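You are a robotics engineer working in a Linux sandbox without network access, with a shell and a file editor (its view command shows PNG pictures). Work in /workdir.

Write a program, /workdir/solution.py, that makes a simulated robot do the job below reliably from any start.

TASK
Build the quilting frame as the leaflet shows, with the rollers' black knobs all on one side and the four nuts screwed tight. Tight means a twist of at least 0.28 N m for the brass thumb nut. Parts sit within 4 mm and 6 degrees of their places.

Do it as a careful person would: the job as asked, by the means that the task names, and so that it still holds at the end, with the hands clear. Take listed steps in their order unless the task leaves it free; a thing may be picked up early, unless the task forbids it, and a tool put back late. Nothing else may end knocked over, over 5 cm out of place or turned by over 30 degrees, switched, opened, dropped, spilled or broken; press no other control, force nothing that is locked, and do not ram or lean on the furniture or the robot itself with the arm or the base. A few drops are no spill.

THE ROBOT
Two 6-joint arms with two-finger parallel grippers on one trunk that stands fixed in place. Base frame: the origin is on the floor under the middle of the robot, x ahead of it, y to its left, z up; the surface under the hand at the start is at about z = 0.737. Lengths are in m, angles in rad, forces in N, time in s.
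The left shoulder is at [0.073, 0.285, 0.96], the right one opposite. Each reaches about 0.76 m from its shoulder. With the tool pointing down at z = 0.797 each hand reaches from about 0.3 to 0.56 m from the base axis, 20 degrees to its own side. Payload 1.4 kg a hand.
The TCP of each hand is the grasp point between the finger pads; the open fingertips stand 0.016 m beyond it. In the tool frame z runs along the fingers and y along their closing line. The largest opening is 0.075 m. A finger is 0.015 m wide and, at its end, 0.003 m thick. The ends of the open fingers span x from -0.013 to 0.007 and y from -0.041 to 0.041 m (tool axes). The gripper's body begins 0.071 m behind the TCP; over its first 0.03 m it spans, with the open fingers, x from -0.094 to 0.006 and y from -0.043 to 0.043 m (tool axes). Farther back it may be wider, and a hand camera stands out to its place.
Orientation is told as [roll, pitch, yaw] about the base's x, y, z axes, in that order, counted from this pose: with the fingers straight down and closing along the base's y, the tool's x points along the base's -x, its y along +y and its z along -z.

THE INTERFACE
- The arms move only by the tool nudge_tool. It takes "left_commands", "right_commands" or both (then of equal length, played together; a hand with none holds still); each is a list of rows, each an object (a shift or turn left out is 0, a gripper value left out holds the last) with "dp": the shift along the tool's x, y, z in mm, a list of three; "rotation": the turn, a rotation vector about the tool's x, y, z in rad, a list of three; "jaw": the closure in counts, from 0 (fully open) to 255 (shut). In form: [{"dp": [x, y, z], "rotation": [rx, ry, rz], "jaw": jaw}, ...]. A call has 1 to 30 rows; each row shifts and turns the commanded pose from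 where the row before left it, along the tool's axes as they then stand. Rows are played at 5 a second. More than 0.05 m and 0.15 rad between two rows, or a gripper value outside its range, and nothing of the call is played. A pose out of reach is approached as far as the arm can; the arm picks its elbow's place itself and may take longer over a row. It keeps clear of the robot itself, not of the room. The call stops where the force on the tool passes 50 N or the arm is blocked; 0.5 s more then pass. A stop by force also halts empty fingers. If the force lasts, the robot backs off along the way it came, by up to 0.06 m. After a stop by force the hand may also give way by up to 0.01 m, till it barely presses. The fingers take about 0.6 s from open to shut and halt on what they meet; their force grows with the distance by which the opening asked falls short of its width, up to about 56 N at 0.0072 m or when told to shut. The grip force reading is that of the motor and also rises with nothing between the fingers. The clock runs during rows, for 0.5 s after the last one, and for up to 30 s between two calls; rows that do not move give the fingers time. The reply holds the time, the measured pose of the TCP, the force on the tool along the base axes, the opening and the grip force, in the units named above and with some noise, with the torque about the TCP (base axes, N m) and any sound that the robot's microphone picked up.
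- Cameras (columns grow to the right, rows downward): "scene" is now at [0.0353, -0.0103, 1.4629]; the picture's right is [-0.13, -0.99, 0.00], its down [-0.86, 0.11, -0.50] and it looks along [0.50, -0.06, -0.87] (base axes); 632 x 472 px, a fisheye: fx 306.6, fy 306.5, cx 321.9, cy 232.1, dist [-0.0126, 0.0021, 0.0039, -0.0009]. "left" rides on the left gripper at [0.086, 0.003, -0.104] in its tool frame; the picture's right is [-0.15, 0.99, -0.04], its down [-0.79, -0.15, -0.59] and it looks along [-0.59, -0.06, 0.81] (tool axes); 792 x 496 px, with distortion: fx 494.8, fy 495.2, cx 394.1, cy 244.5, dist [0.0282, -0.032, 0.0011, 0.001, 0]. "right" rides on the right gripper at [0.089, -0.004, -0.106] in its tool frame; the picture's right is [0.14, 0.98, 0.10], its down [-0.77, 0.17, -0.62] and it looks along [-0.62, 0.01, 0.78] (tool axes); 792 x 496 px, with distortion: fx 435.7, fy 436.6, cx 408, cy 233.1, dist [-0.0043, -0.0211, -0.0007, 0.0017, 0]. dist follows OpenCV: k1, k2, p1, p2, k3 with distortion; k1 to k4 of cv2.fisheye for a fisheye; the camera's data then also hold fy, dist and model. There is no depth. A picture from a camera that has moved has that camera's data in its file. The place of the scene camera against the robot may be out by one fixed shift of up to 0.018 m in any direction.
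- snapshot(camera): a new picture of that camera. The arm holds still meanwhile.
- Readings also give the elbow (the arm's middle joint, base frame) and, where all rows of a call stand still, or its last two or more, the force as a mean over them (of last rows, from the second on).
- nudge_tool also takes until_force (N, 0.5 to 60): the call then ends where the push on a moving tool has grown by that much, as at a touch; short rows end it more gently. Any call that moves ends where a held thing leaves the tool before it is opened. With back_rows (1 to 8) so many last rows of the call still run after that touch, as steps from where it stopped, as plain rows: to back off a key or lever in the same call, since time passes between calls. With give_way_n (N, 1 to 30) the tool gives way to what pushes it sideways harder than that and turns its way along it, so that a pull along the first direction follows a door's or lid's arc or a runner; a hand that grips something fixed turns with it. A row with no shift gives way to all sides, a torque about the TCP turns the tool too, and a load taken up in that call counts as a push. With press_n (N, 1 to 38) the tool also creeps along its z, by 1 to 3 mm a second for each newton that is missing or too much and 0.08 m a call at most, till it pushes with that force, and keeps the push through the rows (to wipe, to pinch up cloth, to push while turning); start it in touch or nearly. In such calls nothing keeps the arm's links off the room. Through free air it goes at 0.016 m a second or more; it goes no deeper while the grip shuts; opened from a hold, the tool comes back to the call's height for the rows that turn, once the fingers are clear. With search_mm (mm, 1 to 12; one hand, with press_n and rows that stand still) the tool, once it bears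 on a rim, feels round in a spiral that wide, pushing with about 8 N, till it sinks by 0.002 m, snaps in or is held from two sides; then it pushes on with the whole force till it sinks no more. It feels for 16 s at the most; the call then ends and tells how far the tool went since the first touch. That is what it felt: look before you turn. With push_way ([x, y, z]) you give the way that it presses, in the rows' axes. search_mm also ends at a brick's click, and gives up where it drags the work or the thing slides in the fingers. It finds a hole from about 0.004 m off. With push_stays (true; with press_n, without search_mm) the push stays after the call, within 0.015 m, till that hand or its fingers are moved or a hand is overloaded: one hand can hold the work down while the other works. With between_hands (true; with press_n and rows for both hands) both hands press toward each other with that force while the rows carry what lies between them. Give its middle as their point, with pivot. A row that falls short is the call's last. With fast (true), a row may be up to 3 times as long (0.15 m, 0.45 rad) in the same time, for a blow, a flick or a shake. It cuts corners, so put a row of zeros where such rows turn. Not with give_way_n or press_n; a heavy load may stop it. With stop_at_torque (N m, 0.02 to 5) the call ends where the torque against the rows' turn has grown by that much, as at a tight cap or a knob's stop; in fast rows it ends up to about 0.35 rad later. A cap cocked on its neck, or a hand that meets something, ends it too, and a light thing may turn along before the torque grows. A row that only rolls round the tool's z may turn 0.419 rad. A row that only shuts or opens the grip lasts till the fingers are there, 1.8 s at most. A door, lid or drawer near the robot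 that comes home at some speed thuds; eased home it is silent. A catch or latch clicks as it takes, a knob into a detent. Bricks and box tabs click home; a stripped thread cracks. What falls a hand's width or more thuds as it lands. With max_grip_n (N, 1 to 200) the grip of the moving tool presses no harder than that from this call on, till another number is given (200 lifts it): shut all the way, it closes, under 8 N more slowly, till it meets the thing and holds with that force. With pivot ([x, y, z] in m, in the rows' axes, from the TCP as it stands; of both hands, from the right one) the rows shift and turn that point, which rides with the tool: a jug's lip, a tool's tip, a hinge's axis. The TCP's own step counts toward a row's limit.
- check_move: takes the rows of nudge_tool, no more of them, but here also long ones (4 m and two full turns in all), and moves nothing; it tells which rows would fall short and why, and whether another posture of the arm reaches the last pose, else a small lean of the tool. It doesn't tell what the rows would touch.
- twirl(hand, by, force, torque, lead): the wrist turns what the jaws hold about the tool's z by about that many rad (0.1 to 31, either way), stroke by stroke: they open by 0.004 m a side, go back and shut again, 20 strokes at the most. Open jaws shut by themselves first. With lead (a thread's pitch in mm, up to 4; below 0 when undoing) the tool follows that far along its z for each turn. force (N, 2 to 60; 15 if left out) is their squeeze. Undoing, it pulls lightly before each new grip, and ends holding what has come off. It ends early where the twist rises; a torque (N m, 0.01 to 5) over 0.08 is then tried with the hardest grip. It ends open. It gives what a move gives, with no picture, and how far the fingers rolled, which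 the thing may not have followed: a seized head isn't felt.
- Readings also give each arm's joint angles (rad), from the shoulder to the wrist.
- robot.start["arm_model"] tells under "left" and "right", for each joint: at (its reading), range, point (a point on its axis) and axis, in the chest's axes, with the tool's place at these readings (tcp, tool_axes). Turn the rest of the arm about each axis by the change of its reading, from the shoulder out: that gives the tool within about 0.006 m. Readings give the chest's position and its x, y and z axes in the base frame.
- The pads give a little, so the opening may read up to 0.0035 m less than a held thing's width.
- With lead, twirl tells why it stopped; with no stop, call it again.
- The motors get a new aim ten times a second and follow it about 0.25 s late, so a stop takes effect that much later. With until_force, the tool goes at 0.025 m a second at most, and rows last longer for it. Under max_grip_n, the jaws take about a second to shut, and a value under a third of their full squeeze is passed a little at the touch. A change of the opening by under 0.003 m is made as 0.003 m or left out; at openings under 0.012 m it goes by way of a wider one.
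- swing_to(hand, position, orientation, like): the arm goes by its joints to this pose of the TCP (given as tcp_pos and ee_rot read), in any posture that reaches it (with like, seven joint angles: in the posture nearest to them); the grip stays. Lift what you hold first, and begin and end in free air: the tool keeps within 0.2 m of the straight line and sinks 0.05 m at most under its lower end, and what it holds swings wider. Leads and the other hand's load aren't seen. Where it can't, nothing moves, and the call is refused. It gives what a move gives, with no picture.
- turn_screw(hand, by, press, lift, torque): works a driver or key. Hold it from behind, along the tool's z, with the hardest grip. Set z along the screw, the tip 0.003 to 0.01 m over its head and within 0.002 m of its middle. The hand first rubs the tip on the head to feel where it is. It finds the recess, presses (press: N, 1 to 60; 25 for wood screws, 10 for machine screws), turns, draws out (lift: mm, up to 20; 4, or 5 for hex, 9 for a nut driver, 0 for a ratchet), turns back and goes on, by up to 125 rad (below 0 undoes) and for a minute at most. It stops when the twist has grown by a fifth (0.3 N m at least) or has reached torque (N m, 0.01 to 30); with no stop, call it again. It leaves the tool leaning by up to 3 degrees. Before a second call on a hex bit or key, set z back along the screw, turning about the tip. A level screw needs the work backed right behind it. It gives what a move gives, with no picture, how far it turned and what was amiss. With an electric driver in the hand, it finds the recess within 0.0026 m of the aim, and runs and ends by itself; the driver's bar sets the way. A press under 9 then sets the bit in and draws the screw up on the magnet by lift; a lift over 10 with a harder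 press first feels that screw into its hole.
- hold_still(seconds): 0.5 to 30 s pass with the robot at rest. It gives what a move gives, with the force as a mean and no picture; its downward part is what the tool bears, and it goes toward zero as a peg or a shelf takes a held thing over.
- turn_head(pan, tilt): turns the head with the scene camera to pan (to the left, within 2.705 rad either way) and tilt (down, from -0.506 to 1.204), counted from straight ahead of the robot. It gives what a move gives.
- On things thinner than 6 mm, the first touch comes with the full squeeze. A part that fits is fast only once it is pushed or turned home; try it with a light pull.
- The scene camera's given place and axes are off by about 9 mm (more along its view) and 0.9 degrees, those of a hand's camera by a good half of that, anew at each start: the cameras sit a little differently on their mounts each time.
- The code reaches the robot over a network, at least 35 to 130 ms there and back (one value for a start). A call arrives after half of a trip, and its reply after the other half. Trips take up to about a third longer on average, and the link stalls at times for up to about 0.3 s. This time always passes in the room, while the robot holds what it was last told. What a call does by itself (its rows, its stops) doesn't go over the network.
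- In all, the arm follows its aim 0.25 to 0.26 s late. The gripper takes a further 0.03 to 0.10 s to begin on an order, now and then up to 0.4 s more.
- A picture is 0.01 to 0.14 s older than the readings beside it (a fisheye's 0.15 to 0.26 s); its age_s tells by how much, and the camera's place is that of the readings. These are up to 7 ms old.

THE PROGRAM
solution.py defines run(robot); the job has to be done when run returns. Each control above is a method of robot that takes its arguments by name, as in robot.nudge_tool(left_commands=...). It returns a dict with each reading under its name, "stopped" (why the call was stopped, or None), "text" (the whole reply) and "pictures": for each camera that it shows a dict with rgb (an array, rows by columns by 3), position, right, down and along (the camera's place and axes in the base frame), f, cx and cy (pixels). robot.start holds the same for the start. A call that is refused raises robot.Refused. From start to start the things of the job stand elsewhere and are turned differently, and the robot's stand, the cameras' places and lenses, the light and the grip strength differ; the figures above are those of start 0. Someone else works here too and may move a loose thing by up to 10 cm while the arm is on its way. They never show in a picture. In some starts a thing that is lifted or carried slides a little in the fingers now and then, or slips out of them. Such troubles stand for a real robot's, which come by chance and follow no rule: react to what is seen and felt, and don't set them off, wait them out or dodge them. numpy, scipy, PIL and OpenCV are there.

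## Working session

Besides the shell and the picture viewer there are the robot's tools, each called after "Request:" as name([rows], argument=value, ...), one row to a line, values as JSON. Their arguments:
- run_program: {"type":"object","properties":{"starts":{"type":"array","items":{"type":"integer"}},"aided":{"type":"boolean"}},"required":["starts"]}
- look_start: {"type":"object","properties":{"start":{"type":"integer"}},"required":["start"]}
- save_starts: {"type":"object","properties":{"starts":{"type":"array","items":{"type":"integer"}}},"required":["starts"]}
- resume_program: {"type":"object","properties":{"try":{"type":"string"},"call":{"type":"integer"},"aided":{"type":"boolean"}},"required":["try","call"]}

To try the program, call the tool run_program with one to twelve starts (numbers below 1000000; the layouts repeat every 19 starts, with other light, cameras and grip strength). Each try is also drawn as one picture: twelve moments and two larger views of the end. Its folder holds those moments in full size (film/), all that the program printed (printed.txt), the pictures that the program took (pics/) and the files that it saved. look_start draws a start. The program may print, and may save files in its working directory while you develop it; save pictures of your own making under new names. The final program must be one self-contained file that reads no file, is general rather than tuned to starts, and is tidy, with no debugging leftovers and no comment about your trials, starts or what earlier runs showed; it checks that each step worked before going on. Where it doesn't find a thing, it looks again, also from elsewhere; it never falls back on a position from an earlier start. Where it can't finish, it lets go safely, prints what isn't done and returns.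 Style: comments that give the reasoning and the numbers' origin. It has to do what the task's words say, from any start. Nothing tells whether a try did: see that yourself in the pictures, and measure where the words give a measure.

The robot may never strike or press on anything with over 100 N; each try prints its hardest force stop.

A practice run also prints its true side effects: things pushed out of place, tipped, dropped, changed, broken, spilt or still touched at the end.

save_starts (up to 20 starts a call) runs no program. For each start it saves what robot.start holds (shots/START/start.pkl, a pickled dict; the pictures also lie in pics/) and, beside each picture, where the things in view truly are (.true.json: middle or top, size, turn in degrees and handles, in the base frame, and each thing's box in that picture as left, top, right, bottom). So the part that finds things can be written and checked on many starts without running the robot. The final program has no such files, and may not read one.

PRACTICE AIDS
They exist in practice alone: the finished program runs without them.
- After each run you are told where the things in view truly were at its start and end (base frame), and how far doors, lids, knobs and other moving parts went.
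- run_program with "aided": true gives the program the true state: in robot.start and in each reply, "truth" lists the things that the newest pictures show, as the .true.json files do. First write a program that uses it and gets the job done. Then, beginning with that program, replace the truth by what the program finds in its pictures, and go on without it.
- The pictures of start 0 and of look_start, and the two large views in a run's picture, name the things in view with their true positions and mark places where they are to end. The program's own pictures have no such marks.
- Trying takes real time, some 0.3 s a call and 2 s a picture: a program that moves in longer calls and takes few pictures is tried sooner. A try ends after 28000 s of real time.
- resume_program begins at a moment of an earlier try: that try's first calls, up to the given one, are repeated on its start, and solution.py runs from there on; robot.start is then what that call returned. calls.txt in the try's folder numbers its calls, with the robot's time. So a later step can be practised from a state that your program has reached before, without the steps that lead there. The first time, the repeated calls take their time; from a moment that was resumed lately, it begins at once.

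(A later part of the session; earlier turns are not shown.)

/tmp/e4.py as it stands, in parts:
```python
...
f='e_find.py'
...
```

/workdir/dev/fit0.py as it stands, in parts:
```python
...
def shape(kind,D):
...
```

Request:
run_program(starts=[413,414,415,416,417,418,419,420,421,422,423,424])

```text
start 413: the program ran to its end; ended at 2443 s after 1242 calls; force stops 0; side effects: none; picture: runs/051_start413/film.png
truly, at the start (base frame, m): frame leg middle [0.376, -0.34, 0.826], turned 173.0 degrees; frame leg middle [0.441, -0.343, 0.826], turned 87.0 degrees; frame leg middle [0.507, -0.346, 0.826], turned 87.0 degrees; frame leg middle [0.573, -0.349, 0.826], turned 87.0 degrees; notched rail middle [0.519, 0.239, 0.77], turned 175.0 degrees; notched rail middle [0.491, -0.156, 0.77], turned 170.0 degrees; quilt roller middle [0.509, 0.401, 0.776], turned -3.0 degrees; quilt roller middle [0.507, 0.344, 0.776], turned -3.0 degrees; quilt roller middle [0.504, 0.288, 0.776], turned -3.0 degrees; keeper bar middle [0.41, -0.201, 0.764], turned 0.0 degrees; keeper bar middle [0.593, -0.248, 0.764], turned -2.0 degrees; brass thumb nut middle [0.376, 0.114, 0.765], turned 55.0 degrees; brass thumb nut middle [0.375, 0.069, 0.765], turned 38.0 degrees; brass thumb nut middle [0.367, 0.017, 0.765], turned -92.0 degrees; brass thumb nut middle [0.388, -0.071, 0.765], turned 114.0 degrees; project board middle [0.492, 0.027, 0.765], turned -93.0 degrees
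truly, at the end (base frame, m): frame leg middle [0.461, 0.155, 0.826], turned -95.0 degrees; frame leg middle [0.448, -0.094, 0.826], turned -95.0 degrees; frame leg middle [0.589, -0.101, 0.826], turned 175.0 degrees; frame leg middle [0.602, 0.147, 0.826], turned 175.0 degrees; notched rail middle [0.532, 0.151, 0.855], turned 177.0 degrees; notched rail middle [0.519, -0.097, 0.855], turned 177.0 degrees; quilt roller middle [0.486, 0.024, 0.859], turned -93.0 degrees; quilt roller middle [0.525, 0.022, 0.859], turned -93.0 degrees; quilt roller middle [0.565, 0.021, 0.859], turned -93.0 degrees; keeper bar middle [0.531, 0.151, 0.872], turned -3.0 degrees; keeper bar middle [0.519, -0.097, 0.872], turned -4.0 degrees; brass thumb nut middle [0.602, 0.147, 0.884], turned 110.0 degrees; brass thumb nut middle [0.461, 0.155, 0.884], turned 148.0 degrees; brass thumb nut middle [0.448, -0.093, 0.884], turned 71.0 degrees; brass thumb nut middle [0.589, -0.101, 0.884], turned -152.0 degrees
The frame is built and its four nuts are tight.

start 414: the program ran to its end; ended at 2585 s after 1328 calls; force stops 0; side effects: none; picture: runs/051_start414/film.png
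truly, at the start (base frame, m): frame leg middle [0.398, -0.257, 0.814], turned 89.0 degrees; frame leg middle [0.465, -0.258, 0.814], turned 180.0 degrees; frame leg middle [0.532, -0.26, 0.814], turned 92.0 degrees; frame leg middle [0.599, -0.261, 0.814], turned 89.0 degrees; notched rail middle [0.469, 0.352, 0.757], turned -2.0 degrees; notched rail middle [0.433, -0.079, 0.757], turned 8.0 degrees; quilt roller middle [0.514, 0.498, 0.763], turned -1.0 degrees; quilt roller middle [0.513, 0.441, 0.763], turned -1.0 degrees; quilt roller middle [0.511, 0.383, 0.763], turned -1.0 degrees; keeper bar middle [0.552, -0.128, 0.752], turned 178.0 degrees; keeper bar middle [0.528, -0.2, 0.752], turned -174.0 degrees; brass thumb nut middle [0.369, 0.214, 0.753], turned 158.0 degrees; brass thumb nut middle [0.407, 0.147, 0.753], turned 132.0 degrees; brass thumb nut middle [0.398, 0.106, 0.753], turned -30.0 degrees; brass thumb nut middle [0.4, 0.009, 0.753], turned -21.0 degrees; project board middle [0.506, 0.119, 0.753], turned -91.0 degrees
truly, at the end (base frame, m): frame leg middle [0.612, 0.243, 0.814], turned 177.0 degrees; frame leg middle [0.468, 0.246, 0.814], turned -93.0 degrees; frame leg middle [0.606, -0.01, 0.814], turned -4.0 degrees; frame leg middle [0.463, -0.006, 0.814], turned 177.0 degrees; notched rail middle [0.541, 0.244, 0.844], turned -1.0 degrees; notched rail middle [0.535, -0.008, 0.844], turned -1.0 degrees; quilt roller middle [0.498, 0.113, 0.848], turned -91.0 degrees; quilt roller middle [0.538, 0.113, 0.848], turned -91.0 degrees; quilt roller middle [0.578, 0.112, 0.848], turned -91.0 degrees; keeper bar middle [0.541, 0.245, 0.861], turned 179.0 degrees; keeper bar middle [0.535, -0.008, 0.861], turned 179.0 degrees;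 brass thumb nut middle [0.468, 0.246, 0.873], turned 40.0 degrees; brass thumb nut middle [0.612, 0.243, 0.873], turned 28.0 degrees; brass thumb nut middle [0.463, -0.006, 0.873], turned -86.0 degrees; brass thumb nut middle [0.606, -0.01, 0.873], turned -34.0 degrees
Trying again, as a rail is no longer where it was.
The frame is built and its four nuts are tight.

start 415: the program ran to its end; ended at 2686 s after 1305 calls; force stops 0; side effects: none; picture: runs/051_start415/film.png
truly, at the start (base frame, m): frame leg middle [0.305, -0.287, 0.824], turned 92.0 degrees; frame leg middle [0.374, -0.285, 0.824], turned 177.0 degrees; frame leg middle [0.443, -0.283, 0.824], turned 92.0 degrees; frame leg middle [0.512, -0.281, 0.824], turned -86.0 degrees; notched rail middle [0.406, 0.311, 0.766], turned -7.0 degrees; notched rail middle [0.224, 0.063, 0.762], turned 104.0 degrees; quilt roller middle [0.387, 0.494, 0.772], turned 2.0 degrees; quilt roller middle [0.389, 0.435, 0.772], turned 2.0 degrees; quilt roller middle [0.391, 0.376, 0.772], turned 2.0 degrees; keeper bar middle [0.288, -0.138, 0.76], turned 87.0 degrees; keeper bar middle [0.466, -0.191, 0.76], turned 31.0 degrees; brass thumb nut middle [0.28, 0.215, 0.761], turned 86.0 degrees; brass thumb nut middle [0.296, 0.133, 0.761], turned -63.0 degrees; brass thumb nut middle [0.294, 0.079, 0.761], turned 80.0 degrees; brass thumb nut middle [0.288, -0.021, 0.761], turned -90.0 degrees; frame base middle [0.432, 0.105, 0.764], turned -88.0 degrees
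truly, at the end (base frame, m): frame leg middle [0.503, 0.238, 0.824], turned 89.0 degrees; frame leg middle [0.356, 0.235, 0.824], turned -91.0 degrees; frame leg middle [0.361, -0.024, 0.824], turned 89.0 degrees; frame leg middle [0.508, -0.022, 0.824], turned -1.0 degrees; notched rail middle [0.434, -0.024, 0.854], turned 1.0 degrees; notched rail middle [0.43, 0.237, 0.854], turned -179.0 degrees; quilt roller middle [0.391, 0.101, 0.859], turned -89.0 degrees; quilt roller middle [0.433, 0.101, 0.859], turned -89.0 degrees; quilt roller middle [0.474, 0.102, 0.859], turned -89.0 degrees; keeper bar middle [0.43, 0.237, 0.872], turned -179.0 degrees; keeper bar middle [0.434, -0.023, 0.872], turned 0.0 degrees; brass thumb nut middle [0.503, 0.238, 0.885], turned -105.0 degrees; brass thumb nut middle [0.356, 0.235, 0.885], turned 140.0 degrees; brass thumb nut middle [0.508, -0.022, 0.885], turned 106.0 degrees; brass thumb nut middle [0.361, -0.024, 0.885], turned 142.0 degrees
Trying again, as a keeper is no longer where it was.
The frame is built and its four nuts are tight.

start 416: the program ran to its end; ended at 2866 s after 1367 calls; force stops 0; side effects: none; picture: runs/051_start416/film.png
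truly, at the start (base frame, m): frame leg middle [0.412, -0.373, 0.825], turned 98.0 degrees; frame leg middle [0.482, -0.368, 0.825], turned 94.0 degrees; frame leg middle [0.551, -0.364, 0.825], turned 94.0 degrees; frame leg middle [0.621, -0.359, 0.825], turned 94.0 degrees; notched rail middle [0.409, 0.23, 0.766], turned 15.0 degrees; notched rail middle [0.504, -0.18, 0.766], turned -176.0 degrees; quilt roller middle [0.464, 0.419, 0.772], turned 4.0 degrees; quilt roller middle [0.468, 0.359, 0.772], turned 4.0 degrees; quilt roller middle [0.472, 0.3, 0.772], turned 4.0 degrees; keeper bar middle [0.553, -0.224, 0.76], turned -176.0 degrees; keeper bar middle [0.547, -0.277, 0.76], turned 177.0 degrees; brass thumb nut middle [0.376, 0.125, 0.761], turned -142.0 degrees; brass thumb nut middle [0.35, 0.062, 0.761], turned -101.0 degrees; brass thumb nut middle [0.361, 0.003, 0.761], turned 127.0 degrees; brass thumb nut middle [0.388, -0.091, 0.761], turned -13.0 degrees; project board middle [0.49, 0.026, 0.761], turned -86.0 degrees
truly, at the end (base frame, m): frame leg middle [0.442, 0.155, 0.825], turned 91.0 degrees; frame leg middle [0.606, -0.099, 0.825], turned 91.0 degrees; frame leg middle [0.591, 0.163, 0.825], turned -179.0 degrees; frame leg middle [0.457, -0.107, 0.825], turned -179.0 degrees; notched rail middle [0.517, 0.159, 0.855], turned 4.0 degrees; notched rail middle [0.532, -0.103, 0.855], turned -176.0 degrees; quilt roller middle [0.483, 0.021, 0.86], turned -87.0 degrees; quilt roller middle [0.525, 0.023, 0.86], turned -86.0 degrees; quilt roller middle [0.567, 0.026, 0.86], turned -87.0 degrees; keeper bar middle [0.517, 0.159, 0.873], turned -177.0 degrees; keeper bar middle [0.532, -0.103, 0.873], turned -176.0 degrees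; brass thumb nut middle [0.591, 0.163, 0.886], turned 140.0 degrees; brass thumb nut middle [0.442, 0.155, 0.886], turned 27.0 degrees; brass thumb nut middle [0.457, -0.107, 0.886], turned 48.0 degrees; brass thumb nut middle [0.606, -0.099, 0.886], turned -55.0 degrees
Trying again, as a leg has moved.
The frame is built and its four nuts are tight.

start 417: the program ran to its end; ended at 2497 s after 1245 calls; force stops 0; side effects: none; picture: runs/051_start417/film.png
truly, at the start (base frame, m): frame leg middle [0.268, -0.311, 0.814], turned 84.0 degrees; frame leg middle [0.333, -0.318, 0.814], turned 169.0 degrees; frame leg middle [0.397, -0.325, 0.814], turned 173.0 degrees; frame leg middle [0.462, -0.332, 0.814], turned 84.0 degrees; notched rail middle [0.43, 0.256, 0.759], turned 169.0 degrees; notched rail middle [0.409, -0.164, 0.759], turned 168.0 degrees; quilt roller middle [0.442, 0.408, 0.764], turned -6.0 degrees; quilt roller middle [0.436, 0.353, 0.764], turned -6.0 degrees; quilt roller middle [0.43, 0.297, 0.764], turned -6.0 degrees; keeper bar middle [0.485, -0.235, 0.753], turned 174.0 degrees; keeper bar middle [0.382, -0.278, 0.753], turned -14.0 degrees; brass thumb nut middle [0.313, 0.144, 0.754], turned 176.0 degrees; brass thumb nut middle [0.301, 0.102, 0.754], turned 38.0 degrees; brass thumb nut middle [0.298, 0.046, 0.754], turned 7.0 degrees; brass thumb nut middle [0.281, -0.028, 0.754], turned -6.0 degrees; project board middle [0.403, 0.043, 0.754], turned -96.0 degrees
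truly, at the end (base frame, m): frame leg middle [0.513, 0.156, 0.814], turned 173.0 degrees; frame leg middle [0.374, 0.169, 0.814], turned -98.0 degrees; frame leg middle [0.351, -0.074, 0.814], turned 172.0 degrees; frame leg middle [0.49, -0.087, 0.814], turned 82.0 degrees; notched rail middle [0.444, 0.163, 0.842], turned 175.0 degrees; notched rail middle [0.421, -0.08, 0.842], turned 174.0 degrees; quilt roller middle [0.393, 0.041, 0.847], turned -96.0 degrees; quilt roller middle [0.432, 0.037, 0.847], turned -96.0 degrees; quilt roller middle [0.471, 0.032, 0.847], turned -95.0 degrees; keeper bar middle [0.444, 0.163, 0.859], turned 174.0 degrees; keeper bar middle [0.421, -0.08, 0.859], turned -6.0 degrees; brass thumb nut middle [0.513, 0.156, 0.871], turned -158.0 degrees; brass thumb nut middle [0.374, 0.169, 0.871], turned -167.0 degrees; brass thumb nut middle [0.351, -0.074, 0.871], turned 100.0 degrees; brass thumb nut middle [0.49, -0.087, 0.871], turned -68.0 degrees
Trying again, as the left hand does not get where it should.
The frame is built and its four nuts are tight.

start 418: the program ran to its end; ended at 2438 s after 1167 calls; force stops 0; side effects: none; picture: runs/051_start418/film.png
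truly, at the start (base frame, m): frame leg middle [0.249, -0.373, 0.814], turned 86.0 degrees; frame leg middle [0.315, -0.377, 0.814], turned 86.0 degrees; frame leg middle [0.382, -0.381, 0.814], turned 86.0 degrees; frame leg middle [0.448, -0.385, 0.814], turned 86.0 degrees; notched rail middle [0.416, 0.18, 0.758], turned 169.0 degrees; notched rail middle [0.461, -0.455, 0.748], turned 6.0 degrees; quilt roller middle [0.396, 0.37, 0.763], turned -4.0 degrees; quilt roller middle [0.392, 0.314, 0.763], turned -4.0 degrees; quilt roller middle [0.388, 0.257, 0.763], turned -4.0 degrees; keeper bar middle [0.396, -0.304, 0.752], turned 173.0 degrees; keeper bar middle [0.214, -0.274, 0.752], turned 89.0 degrees; brass thumb nut middle [0.271, 0.118, 0.753], turned -53.0 degrees; brass thumb nut middle [0.269, 0.058, 0.753], turned 61.0 degrees; brass thumb nut middle [0.267, -0.017, 0.753], turned 53.0 degrees; brass thumb nut middle [0.258, -0.114, 0.753], turned -17.0 degrees; project board middle [0.372, -0.005, 0.753], turned -94.0 degrees
truly, at the end (base frame, m): frame leg middle [0.325, -0.127, 0.814], turned -96.0 degrees; frame leg middle [0.342, 0.123, 0.814], turned -96.0 degrees; frame leg middle [0.467, -0.136, 0.814], turned 174.0 degrees; frame leg middle [0.484, 0.114, 0.814], turned -96.0 degrees; notched rail middle [0.412, 0.118, 0.843], turned 176.0 degrees; notched rail middle [0.396, -0.131, 0.843], turned -4.0 degrees; quilt roller middle [0.364, -0.008, 0.848], turned -93.0 degrees; quilt roller middle [0.404, -0.011, 0.848], turned -94.0 degrees; quilt roller middle [0.444, -0.014, 0.848], turned -94.0 degrees; keeper bar middle [0.412, 0.118, 0.86], turned 176.0 degrees; keeper bar middle [0.396, -0.131, 0.86], turned 176.0 degrees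; brass thumb nut middle [0.342, 0.123, 0.873], turned -70.0 degrees; brass thumb nut middle [0.484, 0.114, 0.873], turned -63.0 degrees; brass thumb nut middle [0.467, -0.136, 0.873], turned 127.0 degrees; brass thumb nut middle [0.325, -0.126, 0.873], turned -146.0 degrees
Trying again, as a nut is no longer where it was.
The frame is built and its four nuts are tight.

start 419: the program ran to its end; ended at 2526 s after 1293 calls; force stops 0; side effects: none; picture: runs/051_start419/film.png
truly, at the start (base frame, m): frame leg middle [0.441, -0.342, 0.809], turned -87.0 degrees; frame leg middle [0.509, -0.341, 0.809], turned 91.0 degrees; frame leg middle [0.578, -0.34, 0.809], turned 91.0 degrees; frame leg middle [0.646, -0.339, 0.809], turned 91.0 degrees; notched rail middle [0.477, 0.266, 0.752], turned 170.0 degrees; notched rail middle [0.722, -0.29, 0.742], turned 90.0 degrees; quilt roller middle [0.534, 0.434, 0.757], turned 1.0 degrees; quilt roller middle [0.534, 0.375, 0.757], turned 1.0 degrees; quilt roller middle [0.535, 0.316, 0.757], turned 1.0 degrees; keeper bar middle [0.448, -0.197, 0.746], turned 174.0 degrees; keeper bar middle [0.496, -0.295, 0.746], turned 176.0 degrees; brass thumb nut middle [0.422, 0.128, 0.747], turned 94.0 degrees; brass thumb nut middle [0.402, 0.09, 0.747], turned -103.0 degrees; brass thumb nut middle [0.428, -0.026, 0.747], turned -177.0 degrees; brass thumb nut middle [0.401, -0.063, 0.747], turned -74.0 degrees; project board middle [0.539, 0.046, 0.747], turned -89.0 degrees
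truly, at the end (base frame, m): frame leg middle [0.487, 0.172, 0.809], turned -1.0 degrees; frame leg middle [0.64, -0.083, 0.809], turned 179.0 degrees; frame leg middle [0.493, -0.086, 0.809], turned 179.0 degrees; frame leg middle [0.634, 0.175, 0.809], turned 179.0 degrees; notched rail middle [0.561, 0.173, 0.84], turned -179.0 degrees; notched rail middle [0.566, -0.085, 0.84], turned -179.0 degrees; quilt roller middle [0.523, 0.039, 0.844], turned -89.0 degrees; quilt roller middle [0.565, 0.04, 0.844], turned -89.0 degrees; quilt roller middle [0.605, 0.041, 0.844], turned -89.0 degrees; keeper bar middle [0.561, 0.174, 0.857], turned -178.0 degrees; keeper bar middle [0.566, -0.085, 0.857], turned -179.0 degrees; brass thumb nut middle [0.634, 0.175, 0.87], turned -81.0 degrees; brass thumb nut middle [0.487, 0.172, 0.87], turned 89.0 degrees; brass thumb nut middle [0.64, -0.083, 0.87], turned 41.0 degrees; brass thumb nut middle [0.493, -0.086, 0.87], turned 97.0 degrees
Trying again, as a rail has moved.
The frame is built and its four nuts are tight.

start 420: the program ran to its end; ended at 2495 s after 1253 calls; force stops 0; side effects: none; picture: runs/051_start420/film.png
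truly, at the start (base frame, m): frame leg middle [0.358, -0.313, 0.815], turned 86.0 degrees; frame leg middle [0.424, -0.318, 0.815], turned 86.0 degrees; frame leg middle [0.491, -0.323, 0.815], turned -92.0 degrees; frame leg middle [0.558, -0.328, 0.815], turned 86.0 degrees; notched rail middle [0.505, 0.249, 0.758], turned 178.0 degrees; notched rail middle [0.596, -0.142, 0.758], turned 170.0 degrees; quilt roller middle [0.512, 0.435, 0.764], turned -4.0 degrees; quilt roller middle [0.508, 0.378, 0.764], turned -4.0 degrees; quilt roller middle [0.504, 0.32, 0.764], turned -4.0 degrees; keeper bar middle [0.496, -0.196, 0.753], turned -168.0 degrees; keeper bar middle [0.461, -0.261, 0.753], turned 167.0 degrees; brass thumb nut middle [0.377, 0.144, 0.754], turned -83.0 degrees; brass thumb nut middle [0.35, 0.067, 0.754], turned 158.0 degrees; brass thumb nut middle [0.376, 0.017, 0.754], turned 144.0 degrees; brass thumb nut middle [0.36, -0.026, 0.754], turned -81.0 degrees; project board middle [0.485, 0.057, 0.754], turned -94.0 degrees
truly, at the end (base frame, m): frame leg middle [0.595, 0.176, 0.815], turned 174.0 degrees; frame leg middle [0.452, 0.187, 0.815], turned 173.0 degrees; frame leg middle [0.575, -0.076, 0.815], turned -97.0 degrees; frame leg middle [0.432, -0.065, 0.815], turned 83.0 degrees; notched rail middle [0.524, 0.181, 0.844], turned 176.0 degrees; notched rail middle [0.504, -0.071, 0.844], turned 175.0 degrees; quilt roller middle [0.474, 0.054, 0.849], turned -94.0 degrees; quilt roller middle [0.514, 0.051, 0.849], turned -95.0 degrees; quilt roller middle [0.554, 0.048, 0.849], turned -94.0 degrees; keeper bar middle [0.524, 0.182, 0.862], turned 175.0 degrees; keeper bar middle [0.504, -0.07, 0.862], turned 175.0 degrees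; brass thumb nut middle [0.595, 0.176, 0.874], turned 157.0 degrees; brass thumb nut middle [0.452, 0.187, 0.874], turned 27.0 degrees; brass thumb nut middle [0.575, -0.076, 0.874], turned 103.0 degrees; brass thumb nut middle [0.432, -0.065, 0.874], turned 87.0 degrees
The frame is built and its four nuts are tight.

start 421: the program ran to its end; ended at 2521 s after 1245 calls; force stops 0; side effects: none; picture: runs/051_start421/film.png
truly, at the start (base frame, m): frame leg middle [0.354, -0.316, 0.827], turned 87.0 degrees; frame leg middle [0.421, -0.319, 0.827], turned 87.0 degrees; frame leg middle [0.488, -0.322, 0.827], turned 87.0 degrees; frame leg middle [0.555, -0.325, 0.827], turned -91.0 degrees; notched rail middle [0.489, 0.268, 0.77], turned 178.0 degrees; notched rail middle [0.476, -0.129, 0.77], turned -6.0 degrees; quilt roller middle [0.489, 0.436, 0.776], turned -3.0 degrees; quilt roller middle [0.487, 0.379, 0.776], turned -3.0 degrees; quilt roller middle [0.484, 0.321, 0.776], turned -3.0 degrees; keeper bar middle [0.412, -0.18, 0.765], turned 170.0 degrees; keeper bar middle [0.408, -0.247, 0.765], turned -167.0 degrees; brass thumb nut middle [0.366, 0.174, 0.765], turned -20.0 degrees; brass thumb nut middle [0.339, 0.086, 0.765], turned -105.0 degrees; brass thumb nut middle [0.334, 0.03, 0.765], turned 4.0 degrees; brass thumb nut middle [0.349, -0.056, 0.765], turned -39.0 degrees; project board middle [0.472, 0.057, 0.765], turned -93.0 degrees
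truly, at the end (base frame, m): frame leg middle [0.579, 0.177, 0.827], turned 174.0 degrees; frame leg middle [0.436, 0.187, 0.827], turned 173.0 degrees; frame leg middle [0.561, -0.075, 0.827], turned 173.0 degrees; frame leg middle [0.418, -0.065, 0.827], turned -96.0 degrees; notched rail middle [0.509, 0.182, 0.856], turned 176.0 degrees; notched rail middle [0.489, -0.07, 0.856], turned -4.0 degrees; quilt roller middle [0.459, 0.054, 0.861], turned -94.0 degrees; quilt roller middle [0.499, 0.051, 0.861], turned -94.0 degrees; quilt roller middle [0.539, 0.048, 0.861], turned -94.0 degrees; keeper bar middle [0.508, 0.183, 0.874], turned 176.0 degrees; keeper bar middle [0.489, -0.07, 0.874], turned 176.0 degrees; brass thumb nut middle [0.579, 0.177, 0.886], turned -146.0 degrees; brass thumb nut middle [0.436, 0.187, 0.886], turned 111.0 degrees; brass thumb nut middle [0.418, -0.065, 0.886], turned -111.0 degrees; brass thumb nut middle [0.561, -0.075, 0.886], turned -105.0 degrees
Trying again, as a keeper is no longer where it was.
The frame is built and its four nuts are tight.

start 422: the program ran to its end; ended at 3405 s after 1700 calls; force stops 0; side effects: none; picture: runs/051_start422/film.png
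truly, at the start (base frame, m): frame leg middle [0.473, -0.389, 0.819], turned 95.0 degrees; frame leg middle [0.539, -0.383, 0.819], turned 95.0 degrees; frame leg middle [0.604, -0.378, 0.819], turned 95.0 degrees; frame leg middle [0.669, -0.373, 0.819], turned 95.0 degrees; notched rail middle [0.527, 0.178, 0.764], turned -165.0 degrees; notched rail middle [0.709, -0.038, 0.755], turned -85.0 degrees; quilt roller middle [0.511, 0.357, 0.77], turned 5.0 degrees; quilt roller middle [0.516, 0.301, 0.77], turned 5.0 degrees; quilt roller middle [0.52, 0.245, 0.77], turned 5.0 degrees; keeper bar middle [0.451, -0.298, 0.758], turned 174.0 degrees; keeper bar middle [0.625, -0.319, 0.758], turned 14.0 degrees; brass thumb nut middle [0.444, 0.072, 0.759], turned -146.0 degrees; brass thumb nut middle [0.437, -0.005, 0.759], turned 36.0 degrees; brass thumb nut middle [0.448, -0.049, 0.759], turned 68.0 degrees; brass thumb nut middle [0.453, -0.086, 0.759], turned -52.0 degrees
truly, at the end (base frame, m): frame leg middle [0.649, -0.126, 0.819], turned 94.0 degrees; frame leg middle [0.627, 0.12, 0.819], turned -175.0 degrees; frame leg middle [0.487, 0.107, 0.819], turned 93.0 degrees; frame leg middle [0.51, -0.139, 0.819], turned 93.0 degrees; notched rail middle [0.557, 0.113, 0.848], turned -175.0 degrees; notched rail middle [0.58, -0.133, 0.848], turned 5.0 degrees; quilt roller middle [0.53, -0.017, 0.853], turned -85.0 degrees; quilt roller middle [0.569, -0.014, 0.853], turned -85.0 degrees; quilt roller middle [0.608, -0.01, 0.853], turned -85.0 degrees; keeper bar middle [0.557, 0.114, 0.865], turned -175.0 degrees; keeper bar middle [0.58, -0.133, 0.865], turned 5.0 degrees; brass thumb nut middle [0.627, 0.12, 0.877], turned -164.0 degrees;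 brass thumb nut middle [0.487, 0.107, 0.877], turned 34.0 degrees; brass thumb nut middle [0.649, -0.126, 0.877], turned 149.0 degrees; brass thumb nut middle [0.51, -0.139, 0.877], turned -112.0 degrees
Trying again, as there is less room round a rail than it seemed.
Trying again, as a leg does not go in.
Trying again, as a leg does not go in.
Trying again, as a roller does not sit right.
The frame is built and its four nuts are tight.

start 423: the program ran to its end; ended at 2970 s after 1459 calls; force stops 0; side effects: none; picture: runs/051_start423/film.png
truly, at the start (base frame, m): frame leg middle [0.391, -0.415, 0.824], turned -91.0 degrees; frame leg middle [0.459, -0.42, 0.824], turned 85.0 degrees; frame leg middle [0.526, -0.426, 0.824], turned 85.0 degrees; frame leg middle [0.593, -0.431, 0.824], turned 85.0 degrees; notched rail middle [0.346, 0.044, 0.756], turned 93.0 degrees; notched rail middle [0.446, -0.225, 0.768], turned -16.0 degrees; quilt roller middle [0.554, 0.337, 0.773], turned -5.0 degrees; quilt roller middle [0.55, 0.28, 0.773], turned -5.0 degrees; quilt roller middle [0.545, 0.222, 0.773], turned -5.0 degrees; keeper bar middle [0.503, -0.325, 0.762], turned 0.0 degrees; keeper bar middle [0.509, -0.377, 0.762], turned -173.0 degrees; brass thumb nut middle [0.427, 0.095, 0.763], turned -129.0 degrees; brass thumb nut middle [0.425, -0.019, 0.763], turned -15.0 degrees; brass thumb nut middle [0.407, -0.096, 0.763], turned 125.0 degrees; brass thumb nut middle [0.393, -0.147, 0.763], turned -16.0 degrees
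truly, at the end (base frame, m): frame leg middle [0.494, 0.088, 0.824], turned -97.0 degrees; frame leg middle [0.616, -0.178, 0.824], turned 83.0 degrees; frame leg middle [0.638, 0.076, 0.824], turned 173.0 degrees; frame leg middle [0.472, -0.166, 0.824], turned 82.0 degrees; notched rail middle [0.565, 0.082, 0.854], turned 176.0 degrees; notched rail middle [0.544, -0.172, 0.854], turned -5.0 degrees; quilt roller middle [0.514, -0.047, 0.859], turned -95.0 degrees; quilt roller middle [0.554, -0.05, 0.859], turned -95.0 degrees; quilt roller middle [0.594, -0.054, 0.859], turned -95.0 degrees; keeper bar middle [0.565, 0.082, 0.872], turned -5.0 degrees; keeper bar middle [0.544, -0.172, 0.872], turned 175.0 degrees; brass thumb nut middle [0.638, 0.076, 0.884], turned -86.0 degrees; brass thumb nut middle [0.494, 0.088, 0.884], turned 54.0 degrees; brass thumb nut middle [0.616, -0.178, 0.884], turned -164.0 degrees; brass thumb nut middle [0.472, -0.166, 0.884], turned -58.0 degrees
Trying again, as a nut is no longer where it was.
Trying again, as the right arm stopped: stopped in row 11 (right hand): the held thing left the tool; the commanded pose is now the measured one.
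The frame is built and its four nuts are tight.

start 424: the program ran to its end; ended at 2339 s after 1142 calls; force stops 0; side effects: none; picture: runs/051_start424/film.png
truly, at the start (base frame, m): frame leg middle [0.38, -0.323, 0.812], turned 90.0 degrees; frame leg middle [0.448, -0.323, 0.812], turned 90.0 degrees; frame leg middle [0.515, -0.324, 0.812], turned 90.0 degrees; frame leg middle [0.583, -0.324, 0.812], turned 90.0 degrees; notched rail middle [0.477, 0.259, 0.755], turned -178.0 degrees; notched rail middle [0.315, 0.026, 0.746], turned -93.0 degrees; quilt roller middle [0.485, 0.438, 0.761], turned 0.0 degrees; quilt roller middle [0.485, 0.381, 0.761], turned 0.0 degrees; quilt roller middle [0.485, 0.323, 0.761], turned 0.0 degrees; keeper bar middle [0.518, -0.179, 0.75], turned -172.0 degrees; keeper bar middle [0.493, -0.274, 0.75], turned -180.0 degrees; brass thumb nut middle [0.348, 0.17, 0.751], turned 1.0 degrees; brass thumb nut middle [0.369, 0.12, 0.751], turned 64.0 degrees; brass thumb nut middle [0.374, 0.019, 0.751], turned -76.0 degrees; brass thumb nut middle [0.381, -0.042, 0.751], turned -154.0 degrees; project board middle [0.483, 0.057, 0.751], turned -90.0 degrees
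truly, at the end (base frame, m): frame leg middle [0.588, 0.184, 0.812], turned 178.0 degrees; frame leg middle [0.443, 0.184, 0.812], turned 177.0 degrees; frame leg middle [0.587, -0.07, 0.812], turned 88.0 degrees; frame leg middle [0.442, -0.069, 0.812], turned 87.0 degrees; notched rail middle [0.516, 0.185, 0.842], turned 180.0 degrees; notched rail middle [0.515, -0.069, 0.842], turned -180.0 degrees; quilt roller middle [0.475, 0.052, 0.847], turned -90.0 degrees; quilt roller middle [0.516, 0.052, 0.847], turned -90.0 degrees; quilt roller middle [0.556, 0.053, 0.847], turned -90.0 degrees; keeper bar middle [0.515, 0.184, 0.859], turned -180.0 degrees; keeper bar middle [0.515, -0.069, 0.859], turned 180.0 degrees; brass thumb nut middle [0.443, 0.184, 0.872], turned 175.0 degrees; brass thumb nut middle [0.588, 0.184, 0.872], turned 151.0 degrees; brass thumb nut middle [0.442, -0.069, 0.872], turned -22.0 degrees; brass thumb nut middle [0.587, -0.07, 0.872], turned -81.0 degrees
The frame is built and its four nuts are tight.
```

```bash
cd /workdir; cmp solution.py runs/051_start424/solution.py && echo "solution.py is the tested file"; ls runs/051_start423/film; cat dev/sheet.py; python3 - <<'EOF'
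import cv2, numpy as np, glob
ims=[]
for s in range(413,425):
    fs=sorted(f for f in glob.glob(f'/workdir/runs/051_start{s}/film/*') if f.split('/')[-1][0].isdigit())
    im=cv2.imread(fs[-1]); h,w=im.shape[:2]
    c=cv2.resize(im[int(.14*h):int(.66*h),int(.26*w):int(.76*w)],(480,375),interpolation=cv2.INTER_CUBIC)
    cv2.putText(c,str(s),(5,20),0,.7,(0,0,255),2); ims.append(c)
cv2.imwrite('/tmp/ends.png',np.vstack([np.hstack(ims[i:i+4]) for i in (0,4,8)]))
EOF
ls runs/051_start423/pics | grep scene.png | tr '\n' ' '
```

```text
solution.py is the tested file
00_0s.png
01_49s.png
02_160s.png
03_280s.png
04_438s.png
05_694s.png
06_1069s.png
07_1317s.png
08_1626s.png
09_1929s.png
10_2501s.png
11_2970s.png
"""contact sheet: run first last [cols] [width]"""
import sys,glob,os,cv2,numpy as np
run,a,b=sys.argv[1],int(sys.argv[2]),int(sys.argv[3]); cols=int(sys.argv[4]) if len(sys.argv)>4 else 4; W=int(sys.argv[5]) if len(sys.argv)>5 else 420
d=glob.glob('/workdir/runs/'+run+'*')[0]
fs=[f for f in sorted(glob.glob(d+'/pics/*.png'),key=lambda f:int(os.path.basename(f).split('_')[0])) if a<=int(os.path.basename(f).split('_')[0])<=b]
H=W*496//792; ims=[]
for f in fs:
    im=cv2.resize(cv2.imread(f),(W,H),interpolation=cv2.INTER_AREA); cv2.putText(im,os.path.basename(f)[:-4],(4,16),0,.55,(0,255,255),2); ims.append(im)
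while len(ims)%cols: ims.append(np.zeros((H,W,3),np.uint8))
cv2.imwrite('/tmp/sheet.png',np.vstack([np.hstack(ims[i:i+cols]) for i in range(0,len(ims),cols)]))
000_scene.png 007_scene.png 024_scene.png 1472_scene.png 968_scene.png 
```

View /workdir/runs/051_start423/film.png

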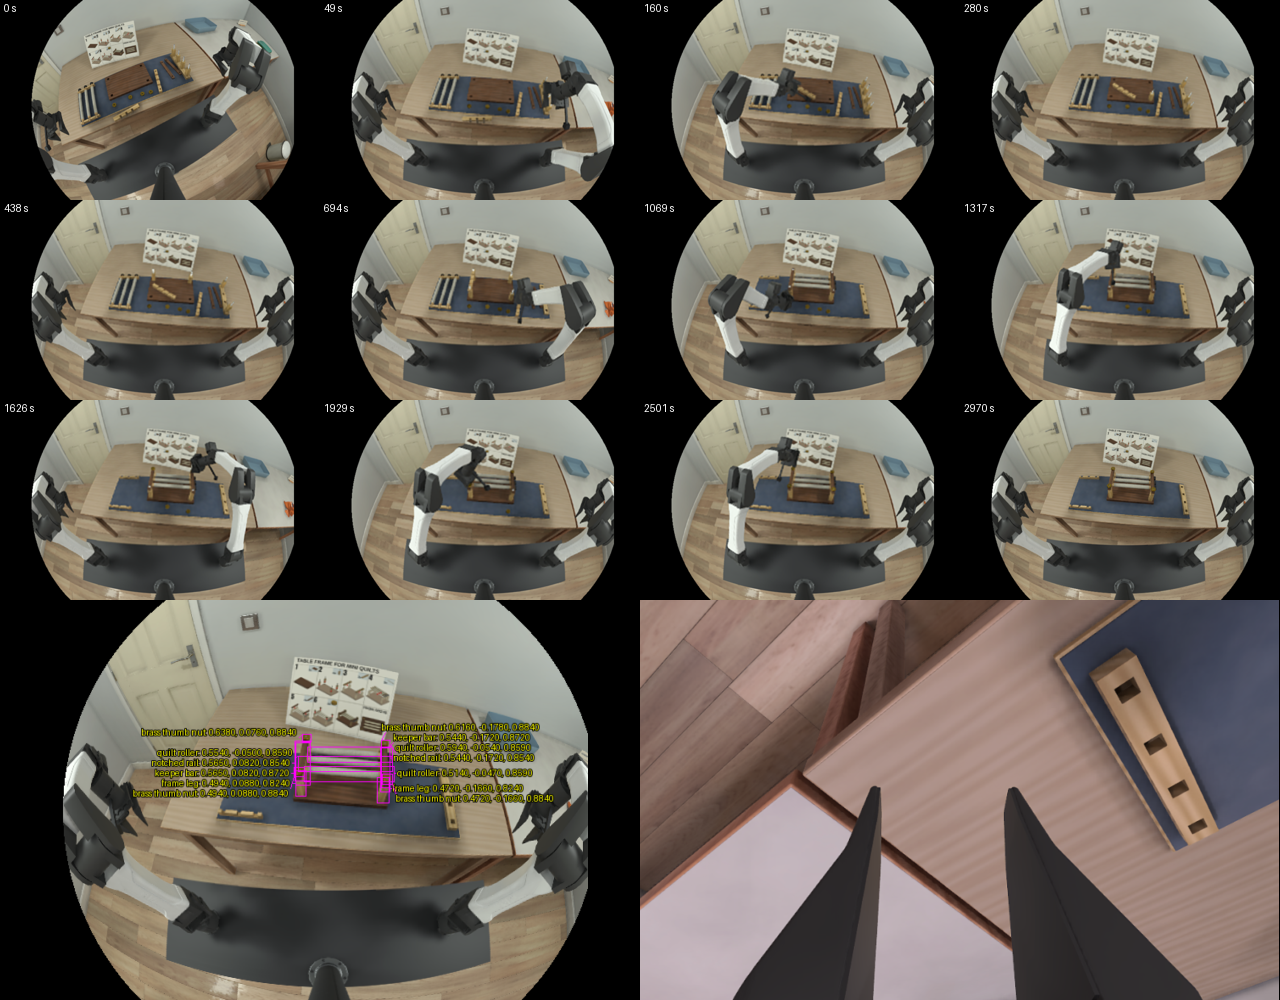

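```bash
cd /workdir; python3 dev/sheet.py 051_start423 1425 1500 4 400; ls runs/051_start423/pics | grep png | awk -F_ '$1>=1425 && $1<=1500' | tr '\n' ' '
```

```text
1428_right.png 1438_right.png 1472_scene.png 1475_right.png 1485_right.png 
```

View /tmp/ends.png

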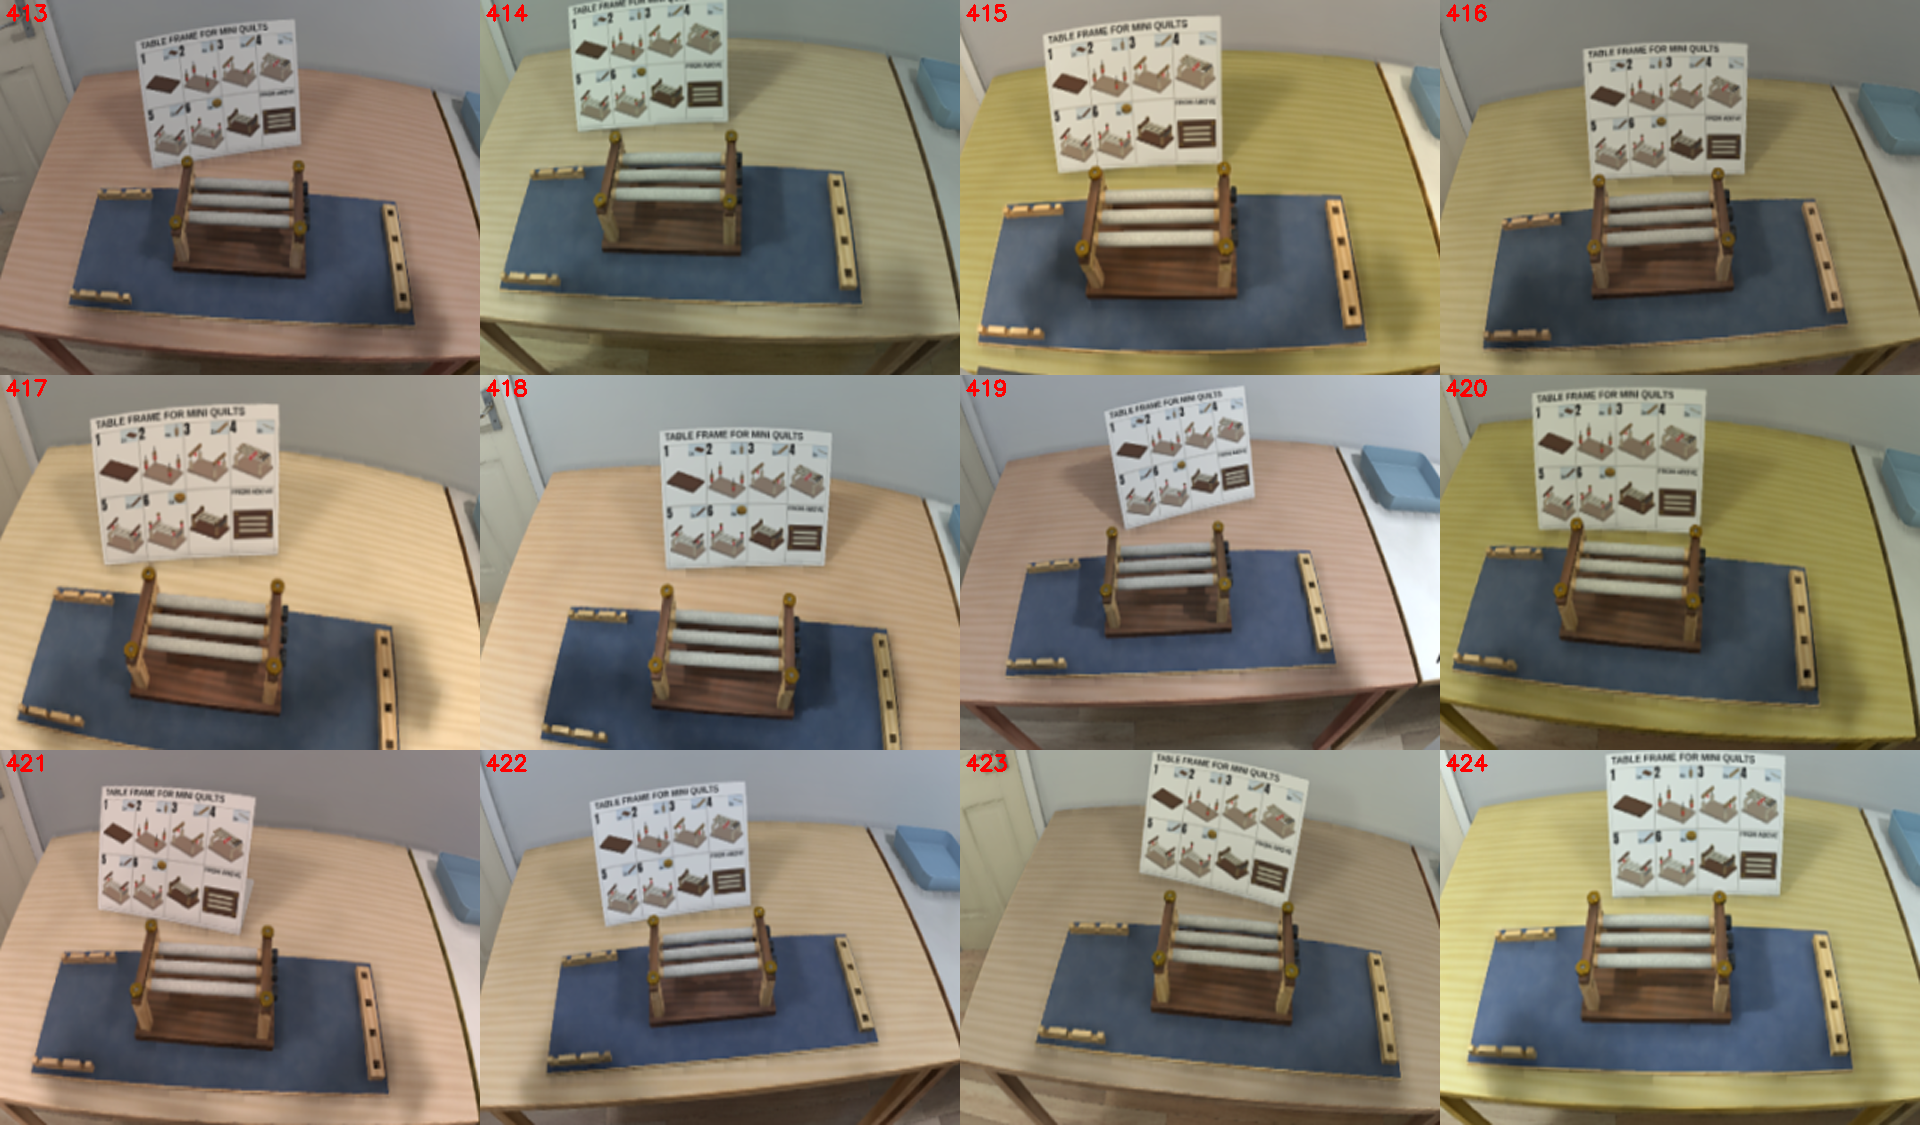

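View /tmp/sheet.png

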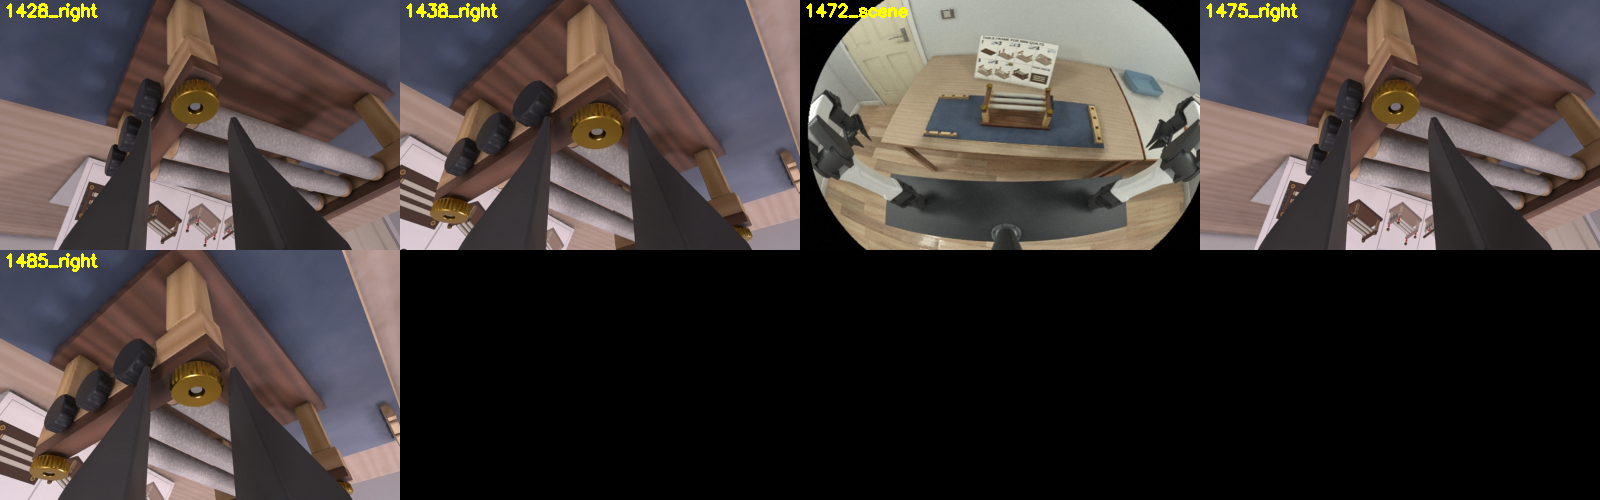

